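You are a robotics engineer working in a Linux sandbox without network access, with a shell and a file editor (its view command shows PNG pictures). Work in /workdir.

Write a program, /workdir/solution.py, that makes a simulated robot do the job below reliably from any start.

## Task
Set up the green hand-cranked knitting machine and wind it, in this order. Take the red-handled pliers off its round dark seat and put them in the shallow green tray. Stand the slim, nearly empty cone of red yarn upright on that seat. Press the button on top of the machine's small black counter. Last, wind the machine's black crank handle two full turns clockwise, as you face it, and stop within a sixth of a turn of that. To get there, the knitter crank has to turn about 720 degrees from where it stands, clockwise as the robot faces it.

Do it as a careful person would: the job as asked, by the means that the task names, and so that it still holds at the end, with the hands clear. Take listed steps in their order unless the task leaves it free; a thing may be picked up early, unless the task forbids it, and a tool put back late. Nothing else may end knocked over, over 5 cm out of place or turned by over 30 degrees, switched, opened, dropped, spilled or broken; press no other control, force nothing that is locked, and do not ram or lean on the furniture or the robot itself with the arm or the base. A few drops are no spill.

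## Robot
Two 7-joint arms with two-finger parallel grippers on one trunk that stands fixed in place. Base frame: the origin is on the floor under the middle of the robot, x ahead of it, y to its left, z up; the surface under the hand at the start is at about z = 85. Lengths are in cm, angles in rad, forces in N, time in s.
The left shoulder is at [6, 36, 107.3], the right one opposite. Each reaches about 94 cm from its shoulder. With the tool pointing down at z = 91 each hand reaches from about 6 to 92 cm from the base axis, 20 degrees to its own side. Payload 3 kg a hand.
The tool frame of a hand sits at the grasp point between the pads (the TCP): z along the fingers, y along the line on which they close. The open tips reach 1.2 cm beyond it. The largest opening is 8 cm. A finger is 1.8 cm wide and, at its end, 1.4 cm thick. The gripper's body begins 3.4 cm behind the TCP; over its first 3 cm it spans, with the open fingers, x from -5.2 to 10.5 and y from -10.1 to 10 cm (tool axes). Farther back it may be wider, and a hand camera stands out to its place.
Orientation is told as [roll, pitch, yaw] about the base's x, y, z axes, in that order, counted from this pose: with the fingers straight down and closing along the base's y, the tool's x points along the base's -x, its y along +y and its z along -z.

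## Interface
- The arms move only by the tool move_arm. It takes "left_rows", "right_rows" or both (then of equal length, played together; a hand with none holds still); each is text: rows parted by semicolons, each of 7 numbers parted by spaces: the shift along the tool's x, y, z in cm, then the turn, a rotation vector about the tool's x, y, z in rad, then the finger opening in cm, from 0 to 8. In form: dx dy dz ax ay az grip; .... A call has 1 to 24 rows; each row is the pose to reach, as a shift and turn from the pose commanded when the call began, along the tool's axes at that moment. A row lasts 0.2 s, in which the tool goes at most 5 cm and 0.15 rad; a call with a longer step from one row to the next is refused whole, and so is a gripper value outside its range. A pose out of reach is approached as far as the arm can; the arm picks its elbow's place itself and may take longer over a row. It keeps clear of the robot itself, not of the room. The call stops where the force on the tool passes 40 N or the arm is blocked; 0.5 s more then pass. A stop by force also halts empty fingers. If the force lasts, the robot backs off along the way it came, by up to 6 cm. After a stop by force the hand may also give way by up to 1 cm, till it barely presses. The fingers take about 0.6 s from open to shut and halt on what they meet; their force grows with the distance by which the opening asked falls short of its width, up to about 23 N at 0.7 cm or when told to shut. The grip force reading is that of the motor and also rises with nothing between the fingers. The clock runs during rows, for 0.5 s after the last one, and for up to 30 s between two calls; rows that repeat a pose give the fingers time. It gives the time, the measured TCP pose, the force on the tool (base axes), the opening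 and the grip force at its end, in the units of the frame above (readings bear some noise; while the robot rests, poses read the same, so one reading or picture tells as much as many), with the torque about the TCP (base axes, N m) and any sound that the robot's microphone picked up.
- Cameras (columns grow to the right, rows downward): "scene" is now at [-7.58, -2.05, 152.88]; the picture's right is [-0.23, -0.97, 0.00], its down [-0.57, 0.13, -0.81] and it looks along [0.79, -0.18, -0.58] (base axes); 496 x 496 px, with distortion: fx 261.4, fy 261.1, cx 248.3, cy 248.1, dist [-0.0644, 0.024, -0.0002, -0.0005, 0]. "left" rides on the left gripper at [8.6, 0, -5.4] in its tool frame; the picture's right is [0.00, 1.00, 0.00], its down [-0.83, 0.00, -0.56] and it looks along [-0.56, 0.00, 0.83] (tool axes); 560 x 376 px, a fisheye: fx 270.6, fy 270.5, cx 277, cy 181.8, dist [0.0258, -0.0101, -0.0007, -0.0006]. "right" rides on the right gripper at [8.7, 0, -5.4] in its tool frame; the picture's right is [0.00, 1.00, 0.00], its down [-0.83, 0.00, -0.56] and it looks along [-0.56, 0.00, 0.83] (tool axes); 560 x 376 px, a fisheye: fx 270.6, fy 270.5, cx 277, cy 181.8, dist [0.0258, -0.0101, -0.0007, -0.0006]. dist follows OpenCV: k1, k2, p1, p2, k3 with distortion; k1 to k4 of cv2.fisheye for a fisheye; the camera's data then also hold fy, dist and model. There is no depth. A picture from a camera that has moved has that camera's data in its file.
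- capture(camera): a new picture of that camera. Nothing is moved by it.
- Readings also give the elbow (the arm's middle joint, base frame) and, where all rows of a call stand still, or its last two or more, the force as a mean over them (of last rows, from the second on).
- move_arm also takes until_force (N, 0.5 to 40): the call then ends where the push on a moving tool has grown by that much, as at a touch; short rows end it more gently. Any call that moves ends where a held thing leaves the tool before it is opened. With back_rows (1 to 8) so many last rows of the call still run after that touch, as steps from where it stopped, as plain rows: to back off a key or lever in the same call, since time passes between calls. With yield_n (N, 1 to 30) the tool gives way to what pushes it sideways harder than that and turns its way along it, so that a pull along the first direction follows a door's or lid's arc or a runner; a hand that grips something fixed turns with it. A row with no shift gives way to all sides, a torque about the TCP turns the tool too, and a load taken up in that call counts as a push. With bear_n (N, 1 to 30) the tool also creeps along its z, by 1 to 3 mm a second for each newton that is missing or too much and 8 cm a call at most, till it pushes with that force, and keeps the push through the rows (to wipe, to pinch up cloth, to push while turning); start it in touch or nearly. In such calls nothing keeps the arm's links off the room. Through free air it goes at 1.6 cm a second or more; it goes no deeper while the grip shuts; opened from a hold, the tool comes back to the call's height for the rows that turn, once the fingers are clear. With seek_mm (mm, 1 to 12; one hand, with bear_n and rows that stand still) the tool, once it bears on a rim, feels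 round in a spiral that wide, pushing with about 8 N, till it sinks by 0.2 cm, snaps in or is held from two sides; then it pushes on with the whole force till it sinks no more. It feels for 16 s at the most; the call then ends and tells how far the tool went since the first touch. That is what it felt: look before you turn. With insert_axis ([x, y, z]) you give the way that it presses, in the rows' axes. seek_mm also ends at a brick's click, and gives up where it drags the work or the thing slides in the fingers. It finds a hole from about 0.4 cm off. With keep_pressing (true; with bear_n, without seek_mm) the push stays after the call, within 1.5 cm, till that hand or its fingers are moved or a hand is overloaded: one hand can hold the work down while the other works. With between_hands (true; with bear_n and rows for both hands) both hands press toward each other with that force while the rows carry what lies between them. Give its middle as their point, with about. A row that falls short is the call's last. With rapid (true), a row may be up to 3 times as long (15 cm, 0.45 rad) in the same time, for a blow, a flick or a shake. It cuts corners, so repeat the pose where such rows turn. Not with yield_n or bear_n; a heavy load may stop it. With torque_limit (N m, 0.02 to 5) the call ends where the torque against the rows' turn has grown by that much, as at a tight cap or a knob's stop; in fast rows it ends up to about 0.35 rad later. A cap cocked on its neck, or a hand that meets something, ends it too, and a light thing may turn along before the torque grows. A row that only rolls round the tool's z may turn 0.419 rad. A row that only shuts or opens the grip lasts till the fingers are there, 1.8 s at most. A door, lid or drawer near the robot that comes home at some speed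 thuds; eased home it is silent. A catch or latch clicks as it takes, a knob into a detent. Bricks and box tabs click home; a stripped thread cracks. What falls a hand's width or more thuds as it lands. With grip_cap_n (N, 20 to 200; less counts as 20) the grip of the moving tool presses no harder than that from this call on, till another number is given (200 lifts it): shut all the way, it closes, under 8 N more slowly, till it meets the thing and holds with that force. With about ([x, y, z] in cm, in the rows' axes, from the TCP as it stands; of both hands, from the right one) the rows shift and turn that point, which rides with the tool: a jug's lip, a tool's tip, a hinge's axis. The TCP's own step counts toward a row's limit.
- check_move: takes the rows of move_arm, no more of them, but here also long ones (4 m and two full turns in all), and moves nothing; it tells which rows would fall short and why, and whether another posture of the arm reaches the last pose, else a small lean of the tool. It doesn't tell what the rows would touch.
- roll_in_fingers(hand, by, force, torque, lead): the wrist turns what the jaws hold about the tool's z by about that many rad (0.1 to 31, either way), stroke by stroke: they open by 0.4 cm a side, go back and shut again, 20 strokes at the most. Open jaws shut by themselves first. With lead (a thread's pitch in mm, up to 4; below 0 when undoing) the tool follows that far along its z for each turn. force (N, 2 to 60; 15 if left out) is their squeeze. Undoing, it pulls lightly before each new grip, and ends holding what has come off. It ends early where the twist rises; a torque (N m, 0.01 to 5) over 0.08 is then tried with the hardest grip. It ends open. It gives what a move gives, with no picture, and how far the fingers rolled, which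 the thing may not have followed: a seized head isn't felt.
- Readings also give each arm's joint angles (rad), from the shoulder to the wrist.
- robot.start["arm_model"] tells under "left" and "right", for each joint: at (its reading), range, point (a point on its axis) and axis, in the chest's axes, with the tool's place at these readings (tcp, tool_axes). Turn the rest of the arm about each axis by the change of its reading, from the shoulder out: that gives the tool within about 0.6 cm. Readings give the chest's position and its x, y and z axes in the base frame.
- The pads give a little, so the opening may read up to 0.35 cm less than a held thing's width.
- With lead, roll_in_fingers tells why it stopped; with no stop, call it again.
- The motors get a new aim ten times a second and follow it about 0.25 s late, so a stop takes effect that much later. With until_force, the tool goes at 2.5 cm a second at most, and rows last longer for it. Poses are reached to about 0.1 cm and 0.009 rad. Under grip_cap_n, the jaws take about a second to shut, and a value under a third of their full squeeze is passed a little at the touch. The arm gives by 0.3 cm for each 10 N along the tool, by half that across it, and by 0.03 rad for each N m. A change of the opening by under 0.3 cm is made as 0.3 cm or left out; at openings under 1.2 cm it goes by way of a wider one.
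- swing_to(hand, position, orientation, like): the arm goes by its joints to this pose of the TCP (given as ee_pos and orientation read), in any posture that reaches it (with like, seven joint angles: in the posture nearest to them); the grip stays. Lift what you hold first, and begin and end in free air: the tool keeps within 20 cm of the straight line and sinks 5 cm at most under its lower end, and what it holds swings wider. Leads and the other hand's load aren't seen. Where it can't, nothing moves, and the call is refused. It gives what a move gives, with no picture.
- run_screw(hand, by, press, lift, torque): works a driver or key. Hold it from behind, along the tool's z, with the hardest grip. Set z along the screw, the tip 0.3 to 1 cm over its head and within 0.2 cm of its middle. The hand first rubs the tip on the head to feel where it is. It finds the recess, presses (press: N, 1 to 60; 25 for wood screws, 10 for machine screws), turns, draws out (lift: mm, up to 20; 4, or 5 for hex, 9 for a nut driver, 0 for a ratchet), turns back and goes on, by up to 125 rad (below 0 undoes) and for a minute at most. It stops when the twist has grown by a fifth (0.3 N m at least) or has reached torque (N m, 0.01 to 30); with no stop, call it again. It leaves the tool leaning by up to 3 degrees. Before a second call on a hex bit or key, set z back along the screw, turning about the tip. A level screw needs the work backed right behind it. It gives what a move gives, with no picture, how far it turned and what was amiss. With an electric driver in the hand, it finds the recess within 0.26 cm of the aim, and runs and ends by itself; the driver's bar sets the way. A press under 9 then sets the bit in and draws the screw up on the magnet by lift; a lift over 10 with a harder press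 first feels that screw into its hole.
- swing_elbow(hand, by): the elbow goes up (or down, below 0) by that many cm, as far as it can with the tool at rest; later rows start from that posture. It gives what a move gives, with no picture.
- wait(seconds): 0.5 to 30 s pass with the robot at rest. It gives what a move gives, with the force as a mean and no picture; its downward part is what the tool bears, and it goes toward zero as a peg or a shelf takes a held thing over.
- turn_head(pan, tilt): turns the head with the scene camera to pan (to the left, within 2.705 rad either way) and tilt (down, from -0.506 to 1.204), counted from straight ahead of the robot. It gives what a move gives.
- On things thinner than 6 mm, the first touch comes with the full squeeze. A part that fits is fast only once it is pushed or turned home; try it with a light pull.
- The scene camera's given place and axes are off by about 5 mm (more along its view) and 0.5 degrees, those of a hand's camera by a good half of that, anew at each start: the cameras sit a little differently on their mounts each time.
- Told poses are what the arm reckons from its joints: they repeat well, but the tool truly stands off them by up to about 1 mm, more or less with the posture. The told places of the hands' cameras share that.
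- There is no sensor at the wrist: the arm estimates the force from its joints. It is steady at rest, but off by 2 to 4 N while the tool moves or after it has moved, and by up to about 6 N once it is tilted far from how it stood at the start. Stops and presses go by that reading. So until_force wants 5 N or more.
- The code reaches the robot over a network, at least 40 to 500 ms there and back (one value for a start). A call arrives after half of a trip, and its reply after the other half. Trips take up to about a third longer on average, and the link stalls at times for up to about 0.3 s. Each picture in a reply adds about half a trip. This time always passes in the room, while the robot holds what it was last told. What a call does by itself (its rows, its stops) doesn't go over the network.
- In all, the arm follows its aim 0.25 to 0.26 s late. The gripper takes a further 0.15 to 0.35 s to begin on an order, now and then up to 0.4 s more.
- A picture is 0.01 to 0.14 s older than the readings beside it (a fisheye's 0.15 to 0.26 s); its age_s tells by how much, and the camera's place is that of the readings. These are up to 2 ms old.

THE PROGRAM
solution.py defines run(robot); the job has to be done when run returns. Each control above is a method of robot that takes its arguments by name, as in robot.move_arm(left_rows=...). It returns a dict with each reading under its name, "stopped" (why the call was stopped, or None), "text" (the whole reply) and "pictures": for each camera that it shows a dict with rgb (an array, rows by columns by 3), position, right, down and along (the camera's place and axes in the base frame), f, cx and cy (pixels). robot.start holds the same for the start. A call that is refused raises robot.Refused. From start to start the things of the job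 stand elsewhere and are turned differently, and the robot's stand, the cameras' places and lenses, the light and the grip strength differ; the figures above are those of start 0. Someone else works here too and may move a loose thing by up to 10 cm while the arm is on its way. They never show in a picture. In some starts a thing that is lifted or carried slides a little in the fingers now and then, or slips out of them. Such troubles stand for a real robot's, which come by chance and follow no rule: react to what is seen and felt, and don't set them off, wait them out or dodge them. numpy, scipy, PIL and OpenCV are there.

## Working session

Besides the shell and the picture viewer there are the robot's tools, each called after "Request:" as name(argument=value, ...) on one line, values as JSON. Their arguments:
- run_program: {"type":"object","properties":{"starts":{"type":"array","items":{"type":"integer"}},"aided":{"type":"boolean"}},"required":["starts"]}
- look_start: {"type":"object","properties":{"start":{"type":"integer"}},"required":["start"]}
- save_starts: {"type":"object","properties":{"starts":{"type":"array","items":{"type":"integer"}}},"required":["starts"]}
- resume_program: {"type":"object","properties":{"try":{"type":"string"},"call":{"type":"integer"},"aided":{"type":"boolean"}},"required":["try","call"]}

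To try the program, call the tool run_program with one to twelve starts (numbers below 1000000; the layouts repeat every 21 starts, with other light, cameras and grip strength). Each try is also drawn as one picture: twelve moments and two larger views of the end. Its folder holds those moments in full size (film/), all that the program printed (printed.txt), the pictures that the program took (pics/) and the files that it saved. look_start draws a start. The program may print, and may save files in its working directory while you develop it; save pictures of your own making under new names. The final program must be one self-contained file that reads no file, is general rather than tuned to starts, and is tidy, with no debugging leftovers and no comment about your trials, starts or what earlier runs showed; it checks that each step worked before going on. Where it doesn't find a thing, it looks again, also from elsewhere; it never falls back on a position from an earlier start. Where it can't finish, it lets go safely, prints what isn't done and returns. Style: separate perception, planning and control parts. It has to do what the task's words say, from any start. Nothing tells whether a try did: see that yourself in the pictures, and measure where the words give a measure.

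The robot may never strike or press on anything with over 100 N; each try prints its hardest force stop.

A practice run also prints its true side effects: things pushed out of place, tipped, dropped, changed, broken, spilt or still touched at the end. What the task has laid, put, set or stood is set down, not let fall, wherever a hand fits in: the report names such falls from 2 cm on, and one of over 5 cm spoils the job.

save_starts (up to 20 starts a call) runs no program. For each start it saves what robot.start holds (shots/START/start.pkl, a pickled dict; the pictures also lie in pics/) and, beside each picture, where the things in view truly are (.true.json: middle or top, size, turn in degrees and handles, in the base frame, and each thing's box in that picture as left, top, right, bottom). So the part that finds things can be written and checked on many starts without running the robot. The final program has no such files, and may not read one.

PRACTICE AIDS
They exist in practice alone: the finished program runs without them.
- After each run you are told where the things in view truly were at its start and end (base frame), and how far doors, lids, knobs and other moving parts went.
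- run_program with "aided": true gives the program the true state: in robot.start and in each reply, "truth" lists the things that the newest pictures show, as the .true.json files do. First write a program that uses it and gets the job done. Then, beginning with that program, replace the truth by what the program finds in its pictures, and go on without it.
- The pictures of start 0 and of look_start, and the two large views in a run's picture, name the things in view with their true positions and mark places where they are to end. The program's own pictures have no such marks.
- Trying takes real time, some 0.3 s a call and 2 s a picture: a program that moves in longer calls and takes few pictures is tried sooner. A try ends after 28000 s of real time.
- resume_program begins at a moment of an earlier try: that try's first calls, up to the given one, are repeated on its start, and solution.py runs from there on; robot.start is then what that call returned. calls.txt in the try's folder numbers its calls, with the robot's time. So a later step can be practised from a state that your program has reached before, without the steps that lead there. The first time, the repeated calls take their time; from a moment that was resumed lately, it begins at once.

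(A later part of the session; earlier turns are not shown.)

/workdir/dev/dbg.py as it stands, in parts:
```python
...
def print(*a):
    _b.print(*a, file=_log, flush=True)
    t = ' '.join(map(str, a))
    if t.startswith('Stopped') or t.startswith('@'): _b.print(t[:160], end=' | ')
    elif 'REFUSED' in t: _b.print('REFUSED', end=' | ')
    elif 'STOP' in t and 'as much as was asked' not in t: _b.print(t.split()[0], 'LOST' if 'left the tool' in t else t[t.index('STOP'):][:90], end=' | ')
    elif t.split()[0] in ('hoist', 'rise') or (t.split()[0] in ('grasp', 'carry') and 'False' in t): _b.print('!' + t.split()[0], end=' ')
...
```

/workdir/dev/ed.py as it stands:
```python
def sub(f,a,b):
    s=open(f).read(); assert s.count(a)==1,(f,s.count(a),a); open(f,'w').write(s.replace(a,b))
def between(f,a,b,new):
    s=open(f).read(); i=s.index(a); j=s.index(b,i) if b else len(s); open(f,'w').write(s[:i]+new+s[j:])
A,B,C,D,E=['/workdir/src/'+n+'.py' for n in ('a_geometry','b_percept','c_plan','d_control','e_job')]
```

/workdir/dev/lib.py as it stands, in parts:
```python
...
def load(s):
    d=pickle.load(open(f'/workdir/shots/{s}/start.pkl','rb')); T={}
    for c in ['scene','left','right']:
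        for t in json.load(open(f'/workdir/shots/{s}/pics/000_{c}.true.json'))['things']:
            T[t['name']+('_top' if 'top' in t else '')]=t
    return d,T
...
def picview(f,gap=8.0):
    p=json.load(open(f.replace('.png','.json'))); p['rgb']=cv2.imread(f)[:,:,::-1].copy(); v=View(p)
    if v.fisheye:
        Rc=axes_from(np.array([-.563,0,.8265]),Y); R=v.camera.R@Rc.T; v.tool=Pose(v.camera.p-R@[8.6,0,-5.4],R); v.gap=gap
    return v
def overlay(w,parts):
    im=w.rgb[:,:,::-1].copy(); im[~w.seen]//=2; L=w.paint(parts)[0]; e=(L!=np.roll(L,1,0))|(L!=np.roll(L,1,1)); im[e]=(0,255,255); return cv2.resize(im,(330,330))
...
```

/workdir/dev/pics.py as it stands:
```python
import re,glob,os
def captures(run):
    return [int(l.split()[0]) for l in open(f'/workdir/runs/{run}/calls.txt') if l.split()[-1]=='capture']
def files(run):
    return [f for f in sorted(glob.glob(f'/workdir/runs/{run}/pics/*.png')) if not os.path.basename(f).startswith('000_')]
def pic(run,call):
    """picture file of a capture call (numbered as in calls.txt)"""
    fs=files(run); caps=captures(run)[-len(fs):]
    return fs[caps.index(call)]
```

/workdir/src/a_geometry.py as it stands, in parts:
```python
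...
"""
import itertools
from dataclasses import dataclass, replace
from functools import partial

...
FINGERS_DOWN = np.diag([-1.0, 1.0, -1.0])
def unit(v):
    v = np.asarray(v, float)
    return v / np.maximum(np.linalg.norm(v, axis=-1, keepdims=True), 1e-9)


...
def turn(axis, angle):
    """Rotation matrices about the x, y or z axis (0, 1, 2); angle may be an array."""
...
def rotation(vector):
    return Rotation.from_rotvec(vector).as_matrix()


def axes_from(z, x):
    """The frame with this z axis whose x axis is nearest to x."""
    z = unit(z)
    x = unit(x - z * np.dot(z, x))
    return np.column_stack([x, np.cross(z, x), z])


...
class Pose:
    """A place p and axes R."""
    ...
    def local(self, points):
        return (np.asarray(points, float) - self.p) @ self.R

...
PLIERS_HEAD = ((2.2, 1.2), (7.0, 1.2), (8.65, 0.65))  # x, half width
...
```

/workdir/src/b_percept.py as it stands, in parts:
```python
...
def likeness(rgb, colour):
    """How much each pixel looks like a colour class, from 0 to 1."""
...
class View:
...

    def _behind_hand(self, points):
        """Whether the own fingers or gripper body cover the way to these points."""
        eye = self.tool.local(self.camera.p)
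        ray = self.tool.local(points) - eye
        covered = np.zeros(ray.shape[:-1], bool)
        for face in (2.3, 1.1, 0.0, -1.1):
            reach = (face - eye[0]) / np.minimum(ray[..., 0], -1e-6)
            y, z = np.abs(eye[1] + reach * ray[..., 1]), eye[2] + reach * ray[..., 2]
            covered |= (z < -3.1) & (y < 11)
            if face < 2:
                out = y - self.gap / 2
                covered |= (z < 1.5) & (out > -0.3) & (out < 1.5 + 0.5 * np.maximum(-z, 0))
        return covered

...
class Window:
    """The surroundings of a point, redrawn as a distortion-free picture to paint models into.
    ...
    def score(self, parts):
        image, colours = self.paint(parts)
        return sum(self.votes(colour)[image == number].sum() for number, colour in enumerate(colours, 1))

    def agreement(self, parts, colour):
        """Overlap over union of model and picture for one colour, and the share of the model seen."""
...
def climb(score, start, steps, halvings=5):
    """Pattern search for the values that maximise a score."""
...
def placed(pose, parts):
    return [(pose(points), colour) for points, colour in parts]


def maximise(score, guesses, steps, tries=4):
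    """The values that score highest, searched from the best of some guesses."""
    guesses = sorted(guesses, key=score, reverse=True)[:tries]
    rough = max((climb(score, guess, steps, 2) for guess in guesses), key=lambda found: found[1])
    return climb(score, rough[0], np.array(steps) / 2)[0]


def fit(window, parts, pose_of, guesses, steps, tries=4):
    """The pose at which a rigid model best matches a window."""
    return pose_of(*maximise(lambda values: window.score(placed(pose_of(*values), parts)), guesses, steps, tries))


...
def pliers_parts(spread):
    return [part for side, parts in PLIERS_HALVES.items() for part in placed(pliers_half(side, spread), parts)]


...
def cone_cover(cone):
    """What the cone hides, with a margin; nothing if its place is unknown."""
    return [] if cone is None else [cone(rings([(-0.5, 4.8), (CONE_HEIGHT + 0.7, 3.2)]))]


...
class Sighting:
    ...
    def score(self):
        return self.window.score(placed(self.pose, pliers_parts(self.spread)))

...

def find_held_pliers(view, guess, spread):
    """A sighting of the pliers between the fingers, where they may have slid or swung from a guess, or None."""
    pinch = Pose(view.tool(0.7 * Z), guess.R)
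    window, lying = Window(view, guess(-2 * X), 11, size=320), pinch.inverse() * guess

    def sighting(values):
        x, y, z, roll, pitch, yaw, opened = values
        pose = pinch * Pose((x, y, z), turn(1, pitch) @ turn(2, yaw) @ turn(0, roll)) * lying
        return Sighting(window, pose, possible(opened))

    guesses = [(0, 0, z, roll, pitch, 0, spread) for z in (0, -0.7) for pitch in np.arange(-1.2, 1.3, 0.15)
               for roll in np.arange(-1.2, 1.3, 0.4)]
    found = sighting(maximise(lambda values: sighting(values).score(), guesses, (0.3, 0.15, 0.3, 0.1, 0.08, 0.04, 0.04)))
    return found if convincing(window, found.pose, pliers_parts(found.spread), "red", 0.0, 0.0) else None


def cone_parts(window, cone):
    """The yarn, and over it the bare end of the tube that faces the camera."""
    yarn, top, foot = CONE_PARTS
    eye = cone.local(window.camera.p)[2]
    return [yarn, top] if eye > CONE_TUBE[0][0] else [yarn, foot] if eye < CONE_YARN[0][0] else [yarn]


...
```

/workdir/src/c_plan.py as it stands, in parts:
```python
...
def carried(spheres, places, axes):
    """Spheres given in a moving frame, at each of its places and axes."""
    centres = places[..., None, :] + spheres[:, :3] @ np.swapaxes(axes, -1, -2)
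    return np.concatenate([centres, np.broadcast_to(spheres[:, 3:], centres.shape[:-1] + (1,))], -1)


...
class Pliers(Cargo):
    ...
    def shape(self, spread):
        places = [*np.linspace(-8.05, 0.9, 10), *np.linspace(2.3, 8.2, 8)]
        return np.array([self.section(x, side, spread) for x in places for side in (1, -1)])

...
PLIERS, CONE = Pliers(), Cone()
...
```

View /tmp/show.png

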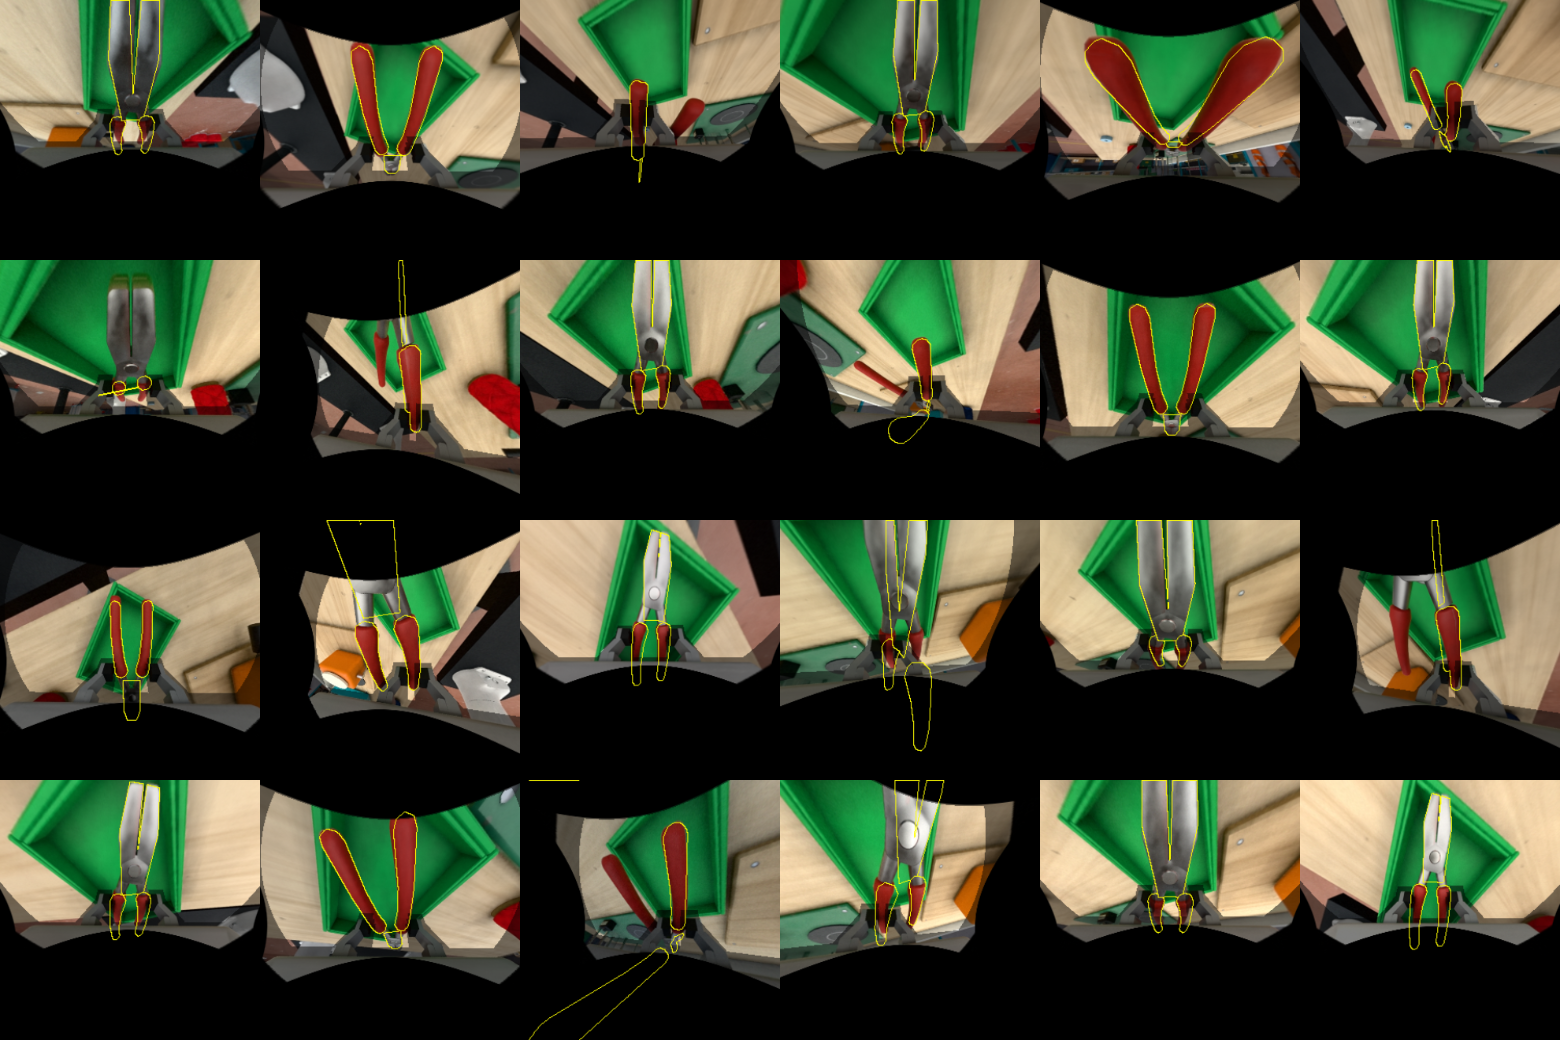

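```bash
cd /workdir && cat > /tmp/j.py <<'P'
exec(open('/workdir/dev/lib.py').read()); sys.path.insert(0,'/workdir/dev')
from pics import pic
ims=[]
for a in sys.argv[1:]:
    run,c=a.split(':'); im=cv2.imread(pic(run,int(c)))[:,130:430]; rgb=im[:,:,::-1]
    m=np.stack([likeness(rgb,'steel'),likeness(rgb,'grey'),likeness(rgb,'red')],-1)*255
    ims.append(np.vstack([im,m.astype(np.uint8)]))
cv2.imwrite('/tmp/show.png',np.hstack(ims))
P
python /tmp/j.py 040_start13:67 040_start6:26 045_start108:52 053_start18:41 052_start2:26
```

```text
(no output)
```

View /tmp/show.png

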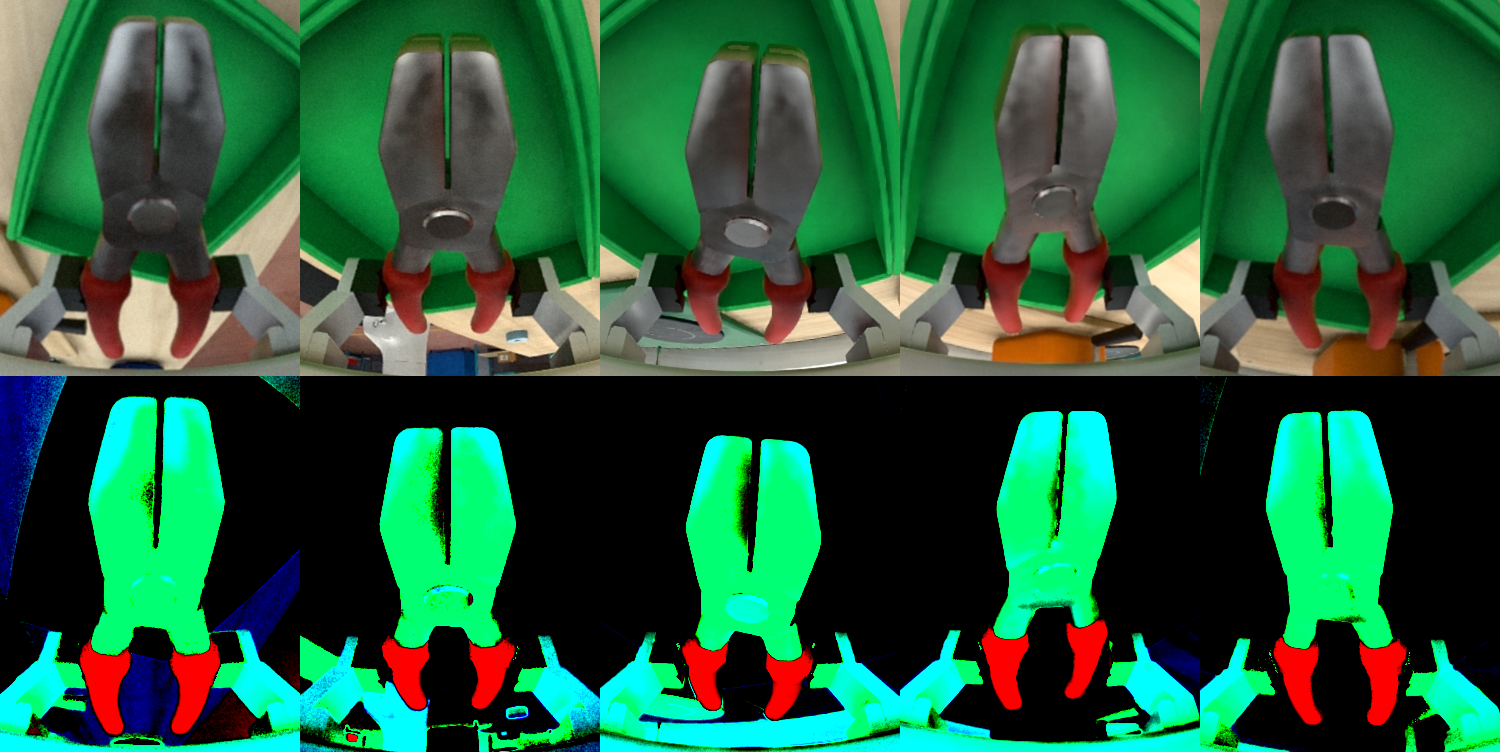

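```bash
cd /workdir && cat > dev/held3.py <<'P'
exec(open('/workdir/dev/lib.py').read())
Y=np.eye(3)[1]
import re
def cases(both=True):
    seen=set()
    for r in pickle.load(open('/tmp/inhand.pkl','rb')):
        key=(r['run'],r['grip'])
        if key in seen or not r['true'] or (both and r['gap']<3): continue
        seen.add(key)
        v=picview(r['file'],r['gap']); t=v.tool=Pose(r['p'],Rotation.from_euler('xyz',r['o']).as_matrix()@FINGERS_DOWN)
        m=re.match(r'true pliers (\[.*\]) (\S+) (\S+)',r['true'][0]); c=np.array(eval(m[1])); yaw=np.radians(float(m[2])); tilt=eval(m[3]) or 0
        ax=unit(np.cross(t.R[:,1],Z)); ax*=np.sign(ax@turn(2,yaw)@X)
        R=axes_from(Z,ax); g=Pose(t.p-R@np.array(r['grip'][0].split(),float),R)
        yield r,v,g,c,yaw,tilt,'H' if ax@t.R[:,0]<0 else 'J'
if __name__=='__main__':
    C=[c for c in cases() if c[5]<=1 and c[6]=='J']; print(len(C))
    W=[Window(c[1],c[1].camera(10*Z),6.5,size=260) for c in C]
    handles=[p for p in pliers_parts(0) if p[1]=='red']
    def parts(m):
        return handles+[(np.array([(x,s*y,z) for x,y,z in np.reshape(m,(-1,3)) for s in (1,-1)]),'grey')]
    m=np.array([3.4,0.9,.45, 4.45,1.15,.45, 6.6,1.2,.45, 8.6,.7,.3]); V=[np.zeros(4) for c in C]
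    pose=lambda c,a: c[2]*Pose(a[:3],turn(2,a[3])@turn(1,-0.012))
    for it in range(4):
        P=parts(m)
        V=[climb(lambda a:w.score(placed(pose(c,a),P)),a0,(.2,.1,.2,.02))[0] for c,w,a0 in zip(C,W,V)]
        m,top=climb(lambda m:sum(w.score(placed(pose(c,a),parts(m))) for c,w,a in zip(C,W,V)),m,[.1,.05,.1]*4,3)
        print(m,top,np.mean(V,0),np.std(V,0))
    ims=[cv2.resize(overlay(w,placed(pose(c,a),parts(m))),(380,380)) for c,w,a in zip(C,W,V)][:8]
    cv2.imwrite('/tmp/show.png',np.vstack([np.hstack(ims[:4]),np.hstack(ims[4:8])]))
P
python dev/held3.py
```

```text
14
[3.05 1.15 0.85 4.75 1.   0.35 7.05 1.15 0.2  8.6  0.65 0.3 ] 109101.055 [ 0.05 -0.03  0.27 -0.  ] [0.11 0.18 0.22 0.03]
[2.97 1.15 0.85 4.75 1.   0.35 7.05 1.15 0.2  8.6  0.65 0.3 ] 109689.28 [ 0.05 -0.02  0.29 -0.  ] [0.11 0.18 0.22 0.03]
[2.97 1.15 0.85 4.75 1.   0.35 7.05 1.15 0.2  8.6  0.65 0.3 ] 109804.586 [ 0.05 -0.02  0.29 -0.  ] [0.11 0.18 0.22 0.03]
[2.97 1.15 0.85 4.75 1.   0.35 7.05 1.15 0.2  8.6  0.65 0.3 ] 109804.586 [ 0.05 -0.02  0.29 -0.  ] [0.11 0.18 0.22 0.03]
```

View /tmp/show.png

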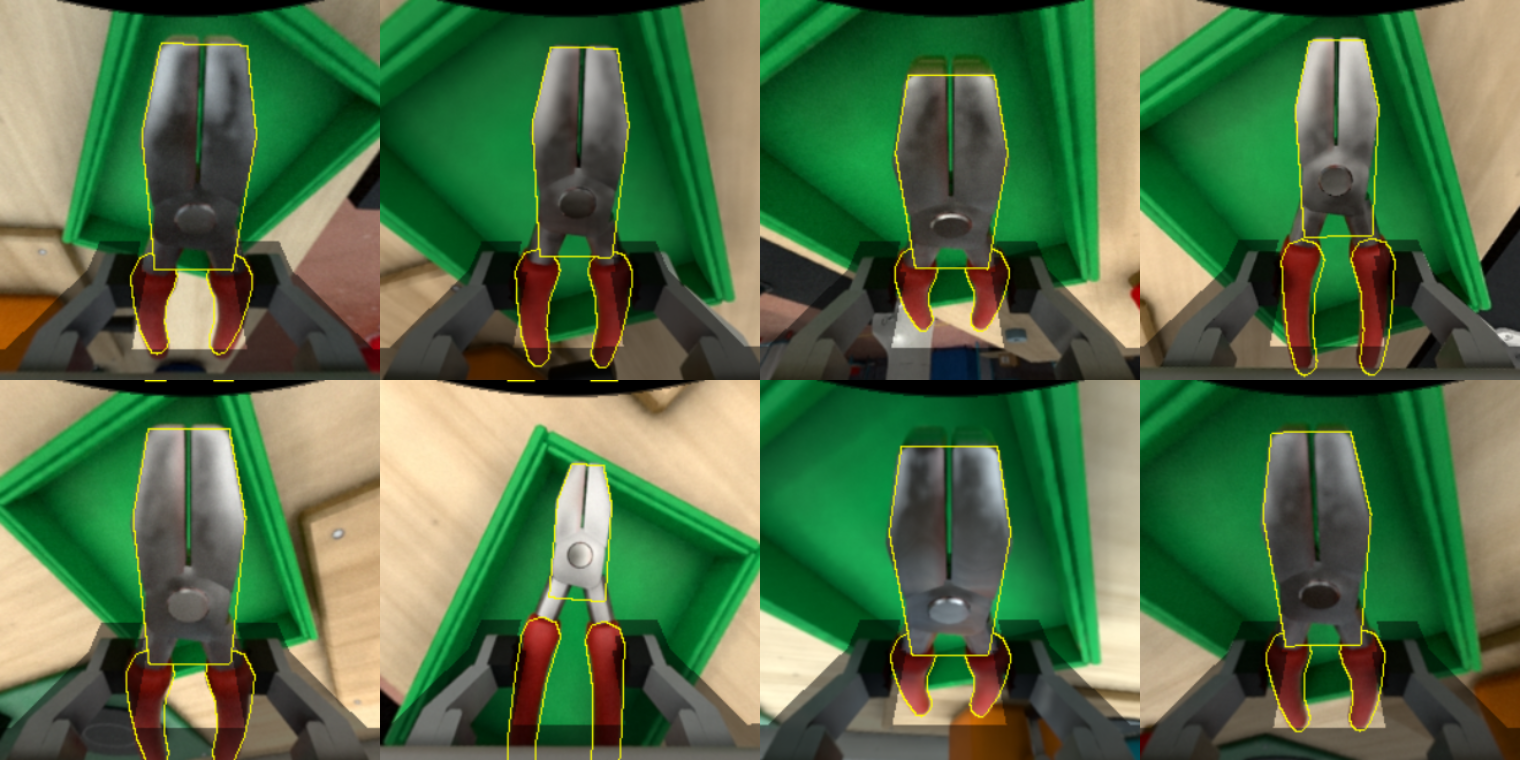

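```bash
cd /workdir && cat > dev/held4.py <<'P'
__name__='x'; exec(open('/workdir/dev/held3.py').read())
C=list(cases())
low=lambda p:(lambda a:(a[:,2]-a[:,3]).min())(carried(PLIERS.shape(0),p.p,p.R))
handles=[p for p in pliers_parts(0) if p[1]=='red']
def head(m): return [(np.array([(x,s*y,z) for x,y,z in m for s in (1,-1)]),'grey')]
models={'old':[(p,'grey' if c=='steel' else c) for p,c in pliers_parts(0)],
 'z.2':head([(x,w,.2) for x,w in PLIERS_HEAD])+handles,
 'red':handles}
for name,parts in models.items():
  for wider,roll in ((0,0),(1.2,0),(1.2,.06)):
    E={'H':[],'J':[]}
    for r,v,g,c,yaw,tilt,k in C:
        if tilt>90: continue
        v.gap=r['gap']+wider
        w=Window(v,v.camera(10*Z),6.5,size=220)
        po=lambda x,y,z,ro,p,ya: g*Pose((x,y,z),rotation((ro,p,ya)))
        pose=fit(w,parts,po,[(0,0,z,0,p,0) for z in (0,-.7) for p in np.arange(-.6,.61,.1)],(.3,.15,.3,roll,.06,.03))
        ft=np.degrees(np.arccos(pose.R[2,2])); cc=pose((0,-.75,0))
        E[k].append((ft-tilt,cc[2]-c[2],low(g)-low(pose) if tilt<=1 else np.nan))
    for k in E:
        e=np.array(E[k]); print(name,wider,roll,k,len(e),'mean',np.nanmean(e,0),'sd',np.nanstd(e,0),'max',np.nanmax(np.abs(e),0))
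P
python dev/held4.py
```

```text
old 0 0 H 28 mean [-2.57  0.04  0.26] sd [5.71 0.36 0.38] max [21.68  0.68  0.67]
old 0 0 J 32 mean [ 0.41  0.41 -0.24] sd [6.61 0.41 0.29] max [18.    1.47  0.62]
old 1.2 0 H 28 mean [-2.68  0.02  0.27] sd [5.63 0.36 0.5 ] max [21.5   0.68  1.13]
old 1.2 0 J 32 mean [-1.84  0.16 -0.12] sd [5.15 0.43 0.38] max [18.    1.52  1.1 ]
old 1.2 0.06 H 28 mean [-0.1  -0.01  0.3 ] sd [3.34 0.33 0.47] max [9.68 0.65 1.19]
old 1.2 0.06 J 32 mean [ 1.95  0.18 -0.08] sd [3.08 0.41 0.4 ] max [10.26  1.38  1.2 ]
z.2 0 0 H 28 mean [-2.82  0.09  0.15] sd [5.31 0.34 0.36] max [20.39  0.81  0.65]
z.2 0 0 J 32 mean [-0.16  0.51 -0.39] sd [6.22 0.39 0.3 ] max [14.45  1.45  0.7 ]
z.2 1.2 0 H 28 mean [-2.75  0.04  0.23] sd [5.61 0.36 0.51] max [21.39  0.7   1.1 ]
z.2 1.2 0 J 32 mean [-2.05  0.25 -0.24] sd [5.01 0.41 0.44] max [14.56  1.35  1.21]
z.2 1.2 0.06 H 28 mean [-0.4   0.01  0.31] sd [3.35 0.34 0.54] max [9.57 0.64 1.14]
z.2 1.2 0.06 J 32 mean [ 1.47  0.21 -0.16] sd [3.17 0.41 0.43] max [10.64  1.46  1.14]
red 0 0 H 28 mean [-2.61  0.05  0.33] sd [5.92 0.39 0.49] max [22.    0.94  1.17]
red 0 0 J 32 mean [3.35 0.75 0.04] sd [10.25  0.36  1.33] max [45.58  1.67  4.73]
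red 1.2 0 H 28 mean [-2.24 -0.01  0.43] sd [6.03 0.37 0.46] max [21.85  0.92  1.1 ]
red 1.2 0 J 32 mean [-1.37  0.21 -0.12] sd [5.07 0.34 0.39] max [12.27  0.91  1.17]
red 1.2 0.06 H 28 mean [-0.22 -0.03  0.35] sd [3.48 0.35 0.48] max [10.    0.67  1.15]
red 1.2 0.06 J 32 mean [ 0.85  0.19 -0.04] sd [2.58 0.31 0.43] max [6.81 0.92 1.38]
```

```bash
cd /workdir && cat > dev/held5.py <<'P'
__name__='x'; exec(open('/workdir/dev/held3.py').read())
C=list(cases())
low=lambda p:(lambda a:(a[:,2]-a[:,3]).min())(carried(PLIERS.shape(0),p.p,p.R))
handles=[p for p in pliers_parts(0) if p[1]=='red']
old=[(p,'grey' if c=='steel' else c) for p,c in pliers_parts(0)]
ims=[]
for r,v,g,c,yaw,tilt,k in C:
    if tilt>90: continue
    out=[];D=[]
    for parts,wider in ((old,0.6),(handles,1.2),(old,1.2)):
        v.gap=r['gap']+wider
        w=Window(v,v.camera(10*Z),6.5,size=260)
        po=lambda x,y,z,ro,p,ya: g*Pose((x,y,z),rotation((ro,p,ya)))
        sc=lambda a:w.score(placed(po(*a),parts))
        a=maximise(sc,[(0,0,z,0,p,0) for z in (0,-.7) for p in np.arange(-.6,.61,.1)],(.3,.15,.3,.06,.06,.03))
        from scipy.optimize import minimize
        b=minimize(lambda a:-sc(a),a,method='Nelder-Mead',options=dict(initial_simplex=np.vstack([a,a+np.diag((.3,.15,.3,.06,.06,.03))]),maxfev=500)).x
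        pose=po(*b)
        ft=np.degrees(np.arccos(pose.R[2,2])); cc=pose((0,-.75,0)); D.append(low(g)-low(pose))
        out.append(f'| t{ft:3.0f} r{np.degrees(b[3]):4.0f} ez{cc[2]-c[2]:5.1f} drop{low(g)-low(po(*a)):5.1f}>{D[-1]:4.1f}')
    if tilt>5 or max(np.abs(D))>0.7:
        print(f"{r['run']:13}{r['call']:4} {k} t{tilt:3}",*out,np.array(w.agreement(placed(pose,parts),'red')))
P
python dev/held5.py
```

```text
040_start13   108 H t 11 | t  8 r  -6 ez  0.6 drop -0.3>-0.2 | t  9 r  -7 ez  0.6 drop -0.2>-0.2 | t  9 r  -7 ez  0.6 drop -0.2>-0.2 [0.89 0.99]
040_start13   254 J t 13 | t 11 r -10 ez  0.7 drop -0.0>-0.1 | t  7 r  -7 ez  0.7 drop -0.2>-0.3 | t 16 r -15 ez  0.7 drop -0.0> 0.0 [0.79 0.81]
040_start16   154 H t  8 | t  8 r   8 ez  0.1 drop -0.6>-0.7 | t  9 r   8 ez  0.1 drop -0.5>-0.6 | t  8 r   7 ez  0.2 drop -0.7>-0.7 [0.86 0.96]
040_start8    164 H t 10 | t  3 r   1 ez -0.4 drop  0.7> 0.7 | t  1 r   1 ez -0.6 drop  0.7> 0.7 | t  2 r   2 ez -0.6 drop  0.8> 0.8 [0.88 1.  ]
043_start129   72 H t 10 | t  3 r  -3 ez  0.1 drop  0.3> 0.3 | t  5 r  -4 ez -0.1 drop  0.4> 0.5 | t  7 r  -7 ez -0.1 drop  0.7> 0.7 [0.89 0.99]
043_start18    39 J t  2 | t  5 r   5 ez  0.0 drop  0.2> 0.1 | t  3 r  -2 ez -0.5 drop  0.6> 0.6 | t  3 r  -1 ez -0.4 drop  0.8> 0.8 [0.83 0.79]
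043_start3     97 H t  6 | t  9 r   1 ez  0.0 drop  1.3> 1.2 | t  9 r   2 ez -0.0 drop  1.4> 1.3 | t  9 r   1 ez  0.0 drop  1.3> 1.2 [0.85 0.98]
044_start129  117 J t  5 | t  5 r   4 ez  0.4 drop -1.2>-1.3 | t  3 r   3 ez  0.3 drop -1.4>-1.4 | t  6 r   5 ez  0.4 drop -1.2>-1.3 [0.72 0.66]
044_start16   108 H t 20 | t 17 r  14 ez  0.4 drop  2.0> 1.5 | t 18 r  15 ez  0.3 drop  1.9> 1.6 | t 18 r  15 ez  0.3 drop  1.9> 1.6 [0.89 0.96]
044_start20    41 H t 12 | t  6 r   6 ez  0.2 drop -0.4>-0.3 | t  9 r   9 ez  0.1 drop -0.1>-0.1 | t  7 r   7 ez  0.2 drop -0.4>-0.3 [0.89 0.96]
044_start37    40 H t  1 | t  4 r  -1 ez -0.4 drop  0.5> 0.5 | t  6 r  -5 ez -0.4 drop  0.8> 0.7 | t  3 r  -2 ez -0.3 drop  0.4> 0.4 [0.88 1.  ]
044_start39    40 J t  1 | t  8 r   8 ez -0.9 drop  1.3> 1.3 | t  8 r   4 ez -0.9 drop  1.6> 1.6 | t  9 r   8 ez -0.8 drop  1.2> 1.2 [0.82 0.78]
044_start41    54 H t  7 | t  3 r   3 ez -0.1 drop -0.1>-0.0 | t  4 r   3 ez -0.1 drop -0.0>-0.0 | t  4 r   3 ez -0.1 drop -0.1>-0.0 [0.88 0.99]
045_start108   52 J t  8 | t  8 r  -8 ez  0.1 drop -0.3>-0.1 | t  7 r  -7 ez  0.2 drop -0.2>-0.2 | t  8 r  -8 ez  0.1 drop -0.2>-0.1 [0.7  0.99]
045_start18    41 J t 12 | t 14 r  13 ez -0.2 drop  1.0> 0.8 | t 10 r  10 ez  0.1 drop  0.6> 0.6 | t 13 r  13 ez -0.2 drop  0.7> 0.8 [0.71 1.  ]
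045_start3     78 J t  7 | t  9 r  -6 ez  0.3 drop  0.1>-0.0 | t  7 r  -5 ez  0.3 drop -0.4>-0.4 | t  6 r  -2 ez  0.2 drop -0.0>-0.0 [0.77 0.92]
045_start39    48 J t 12 | t 11 r  11 ez -0.2 drop  0.8> 0.8 | t 13 r  12 ez  0.1 drop  1.1> 1.1 | t 14 r  14 ez -0.2 drop  0.9> 0.9 [0.69 1.  ]
045_start60    41 J t 18 | t 14 r  13 ez  0.5 drop  0.9> 0.7 | t 19 r  18 ez  0.5 drop  1.2> 1.2 | t 15 r  14 ez  0.5 drop  1.0> 0.6 [0.62 1.  ]
045_start66    57 J t  9 | t  7 r  -7 ez  0.3 drop -0.5>-0.4 | t  4 r  -4 ez  0.3 drop -0.5>-0.5 | t  3 r  -3 ez  0.3 drop -0.5>-0.5 [0.74 0.93]
048_start151   35 H t  6 | t  4 r   4 ez -0.4 drop  0.7> 0.7 | t  5 r   4 ez -0.3 drop  0.7> 0.7 | t  4 r   4 ez -0.3 drop  0.7> 0.7 [0.89 1.  ]
050_start12    73 J t 36 | t 37 r   0 ez -0.1 drop  6.1> 6.0 | t 37 r  -2 ez -0.2 drop  5.4> 6.0 | t 37 r  -0 ez -0.2 drop  6.1> 6.1 [0.84 0.82]
050_start12   150 H t  4 | t  4 r   0 ez  0.1 drop  1.3> 1.4 | t  7 r   2 ez -0.2 drop  1.6> 1.9 | t  5 r   2 ez -0.1 drop  1.3> 1.6 [0.89 1.  ]
050_start2    214 H t 23 | t 18 r -18 ez  0.1 drop  0.0> 0.0 | t 19 r -19 ez  0.1 drop  0.0> 0.0 | t 17 r -16 ez  0.2 drop  0.0> 0.1 [0.9  0.94]
050_start4    119 J t  5 | t 17 r  -1 ez  1.4 drop  0.8> 0.9 | t  6 r  -1 ez -0.1 drop  0.5> 0.5 | t 29 r -20 ez  1.6 drop  0.4> 2.1 [0.32 0.82]
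052_start12   157 H t  4 | t  6 r   1 ez -0.3 drop  0.9> 0.9 | t  6 r   1 ez -0.3 drop  0.8> 0.9 | t  6 r   1 ez -0.3 drop  0.9> 0.9 [0.9 1. ]
052_start4    155 H t  5 | t  6 r   2 ez -0.3 drop  0.7> 0.8 | t  6 r   1 ez -0.3 drop  0.7> 0.8 | t  6 r   2 ez -0.3 drop  0.8> 0.8 [0.89 0.98]
052_start9    128 J t  4 | t  7 r   4 ez -0.0 drop  1.3> 1.3 | t  4 r   0 ez  0.1 drop  1.0> 1.0 | t  7 r   4 ez  0.0 drop  1.4> 1.4 [0.81 0.88]
053_start1     40 H t  1 | t  4 r   1 ez -0.5 drop  0.7> 0.7 | t  5 r  -1 ez -0.6 drop  1.1> 1.0 | t  4 r  -0 ez -0.5 drop  0.7> 0.8 [0.89 1.  ]
053_start18    41 J t 12 | t 12 r  12 ez -0.2 drop  0.8> 0.8 | t 11 r  11 ez  0.1 drop  0.6> 0.6 | t 12 r  12 ez -0.2 drop  0.8> 0.8 [0.7 1. ]
053_start3     56 J t  8 | t 11 r -11 ez  0.5 drop -0.3>-0.3 | t  9 r  -9 ez  0.2 drop  0.2> 0.2 | t 11 r -11 ez  0.5 drop -0.3>-0.3 [0.72 0.85]
```

```bash
cd /workdir && python - <<'P'
exec(open('dev/ed.py').read())
between(B,'def find_held_pliers','def cone_parts','''def find_held_pliers(view, guess, cone):
    """The pose of the shut pliers between the fingers, where they may have slid or tipped from a guess, or None."""
    handles = [part for part in pliers_parts(0.0) if part[1] == "red"]
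    window = Window(view.unfringed(), view.camera(10 * Z), 6.5, size=260, hidden=cone_cover(cone))
    guesses = [(0, 0, z, 0, pitch, 0) for z in (0, -0.7) for pitch in np.arange(-0.9, 1.0, 0.1)]
    pliers = fit(window, handles, lambda x, y, z, *twist: guess * Pose((x, y, z), rotation(twist)),
                 guesses, (0.3, 0.15, 0.3, 0.06, 0.06, 0.03))
    return pliers if convincing(window, pliers, handles, "red", 0.7, 0.5) else None


''')
sub(B,'''    def _behind_hand(self, points):''','''    def unfringed(self):
        """The same view, with what shows right next to the pads counted as seen."""
        view = copy(self)
        view.gap += 1.2
        return view

    def _behind_hand(self, points):''')
sub(A,'import itertools\n','import itertools\nfrom copy import copy\n')
P
cat > dev/held6.py <<'P'
__name__='x'; exec(open('/workdir/dev/held3.py').read())
_c=convincing; AG=[None]
def convincing(w,pose,parts,col,*a):
    AG[0]=np.array(w.agreement(placed(pose,parts),col)); AG.append(overlay(w,placed(pose,parts))); return True
S=PLIERS.shape(0)[:,:3]; ims=[]; N=[]
for r,v,g,c,yaw,tilt,k in cases(False):
    if tilt>90: continue
    t0=time.process_time(); p=find_held_pliers(v,g,None); dt=time.process_time()-t0
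    sag=(S[:,2]-g.local(p(S))[:,2]).max()
    if tilt<=1: N.append(sag)
    if r['gap']<3 or AG[0][0]<0.8 or AG[0][1]<0.6:
        print(f"{r['run']:13}{r['call']:4} {k} {r['gap']} t{tilt:3} fit {np.degrees(np.arccos(p.R[2,2])):.0f} sag {sag:.1f}",AG[0],f'{dt:.2f}s'); ims.append(cv2.resize(AG[-1],(250,250)))
print(np.sort(N))
while len(ims)%6: ims.append(ims[0]*0)
cv2.imwrite('/tmp/show.png',np.vstack([np.hstack(ims[i:i+6]) for i in range(0,len(ims),6)]))
P
python dev/held6.py
```

```text
040_start13    26 H 4.91 t  1 fit 5 sag 0.6 [0.78 0.97] 0.11s
040_start13    67 J 4.9 t  1 fit 3 sag -0.1 [0.77 0.94] 0.09s
040_start16    79 H 1.3 t 21 fit 21 sag 1.1 [0.84 0.76] 0.14s
040_start16   116 J 4.8 t  0 fit 3 sag -0.0 [0.79 0.88] 0.09s
040_start16   191 H 1.33 t 54 fit 91 sag 12.6 [0.64 0.48] 0.19s
040_start6     26 J 4.86 t  1 fit 3 sag 0.1 [0.72 1.  ] 0.10s
040_start6     66 J 1.33 t 52 fit 32 sag 3.8 [0.64 1.  ] 0.17s
040_start6    159 H 1.31 t 12 fit 20 sag 2.4 [0.65 0.86] 0.14s
040_start8     77 J 1.29 t  1 fit 6 sag 1.6 [0.92 0.95] 0.11s
040_start8    242 J 1.32 t 19 fit 23 sag 0.2 [0.86 0.91] 0.13s
044_start129   37 J 1.49 t  7 fit 37 sag 5.3 [0.55 0.66] 0.17s
044_start129  117 J 4.75 t  5 fit 6 sag -0.7 [0.72 0.64] 0.17s
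044_start16    84 J 1.27 t  5 fit 19 sag 0.8 [0.64 0.93] 0.16s
044_start24    42 H 1.68 t  8 fit 17 sag 2.1 [0.71 0.96] 0.14s
044_start3     38 J 1.32 t  8 fit 12 sag 0.3 [0.83 0.87] 0.16s
044_start3     62 J 4.88 t  1 fit 6 sag 0.3 [0.76 0.78] 0.09s
044_start45   128 H 1.39 t 25 fit 23 sag 3.0 [0.63 0.77] 0.11s
044_start45   170 J 1.34 t 86 fit 62 sag 3.5 [0.85 0.4 ] 0.21s
045_start108   52 J 4.78 t  8 fit 6 sag -0.0 [0.71 1.  ] 0.12s
045_start129   58 J 4.82 t  5 fit 3 sag -0.1 [0.79 0.88] 0.10s
045_start18    41 J 4.86 t 12 fit 9 sag 0.8 [0.74 1.  ] 0.09s
045_start39    48 J 4.81 t 12 fit 13 sag 1.3 [0.72 1.  ] 0.11s
045_start60    41 J 4.67 t 18 fit 19 sag 1.4 [0.62 1.  ] 0.11s
045_start66    57 J 4.78 t  9 fit 4 sag -0.4 [0.76 0.96] 0.12s
049_start151  104 J 1.38 t 55 fit 36 sag 2.4 [0.71 0.83] 0.16s
049_start151  144 H 1.35 t  5 fit 18 sag 2.5 [0.81 0.83] 0.13s
050_start12    32 J 4.9 t  1 fit 3 sag -0.1 [0.69 1.  ] 0.10s
050_start2     27 J 4.86 t  1 fit 4 sag 0.0 [0.76 0.98] 0.11s
050_start2    113 J 4.9 t  1 fit 5 sag 0.1 [0.75 1.  ] 0.12s
050_start6     46 J 4.83 t  1 fit 3 sag 0.2 [0.76 0.99] 0.10s
052_start2     26 J 4.83 t  1 fit 3 sag -0.1 [0.76 0.97] 0.10s
052_start2     65 J 4.86 t  1 fit 3 sag -0.1 [0.78 0.88] 0.09s
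052_start9     80 J 4.97 t  1 fit 2 sag 0.0 [0.79 0.9 ] 0.10s
053_start18    41 J 4.86 t 12 fit 11 sag 0.8 [0.73 1.  ] 0.11s
053_start3     56 J 4.95 t  8 fit 9 sag 0.4 [0.74 0.9 ] 0.12s
[-0.13 -0.09 -0.09 -0.07 -0.04 -0.02  0.01  0.02  0.11  0.11  0.18  0.2   0.26  0.3   0.37  0.6   0.74  0.77  0.86  1.17  1.53  1.57  1.88]
```

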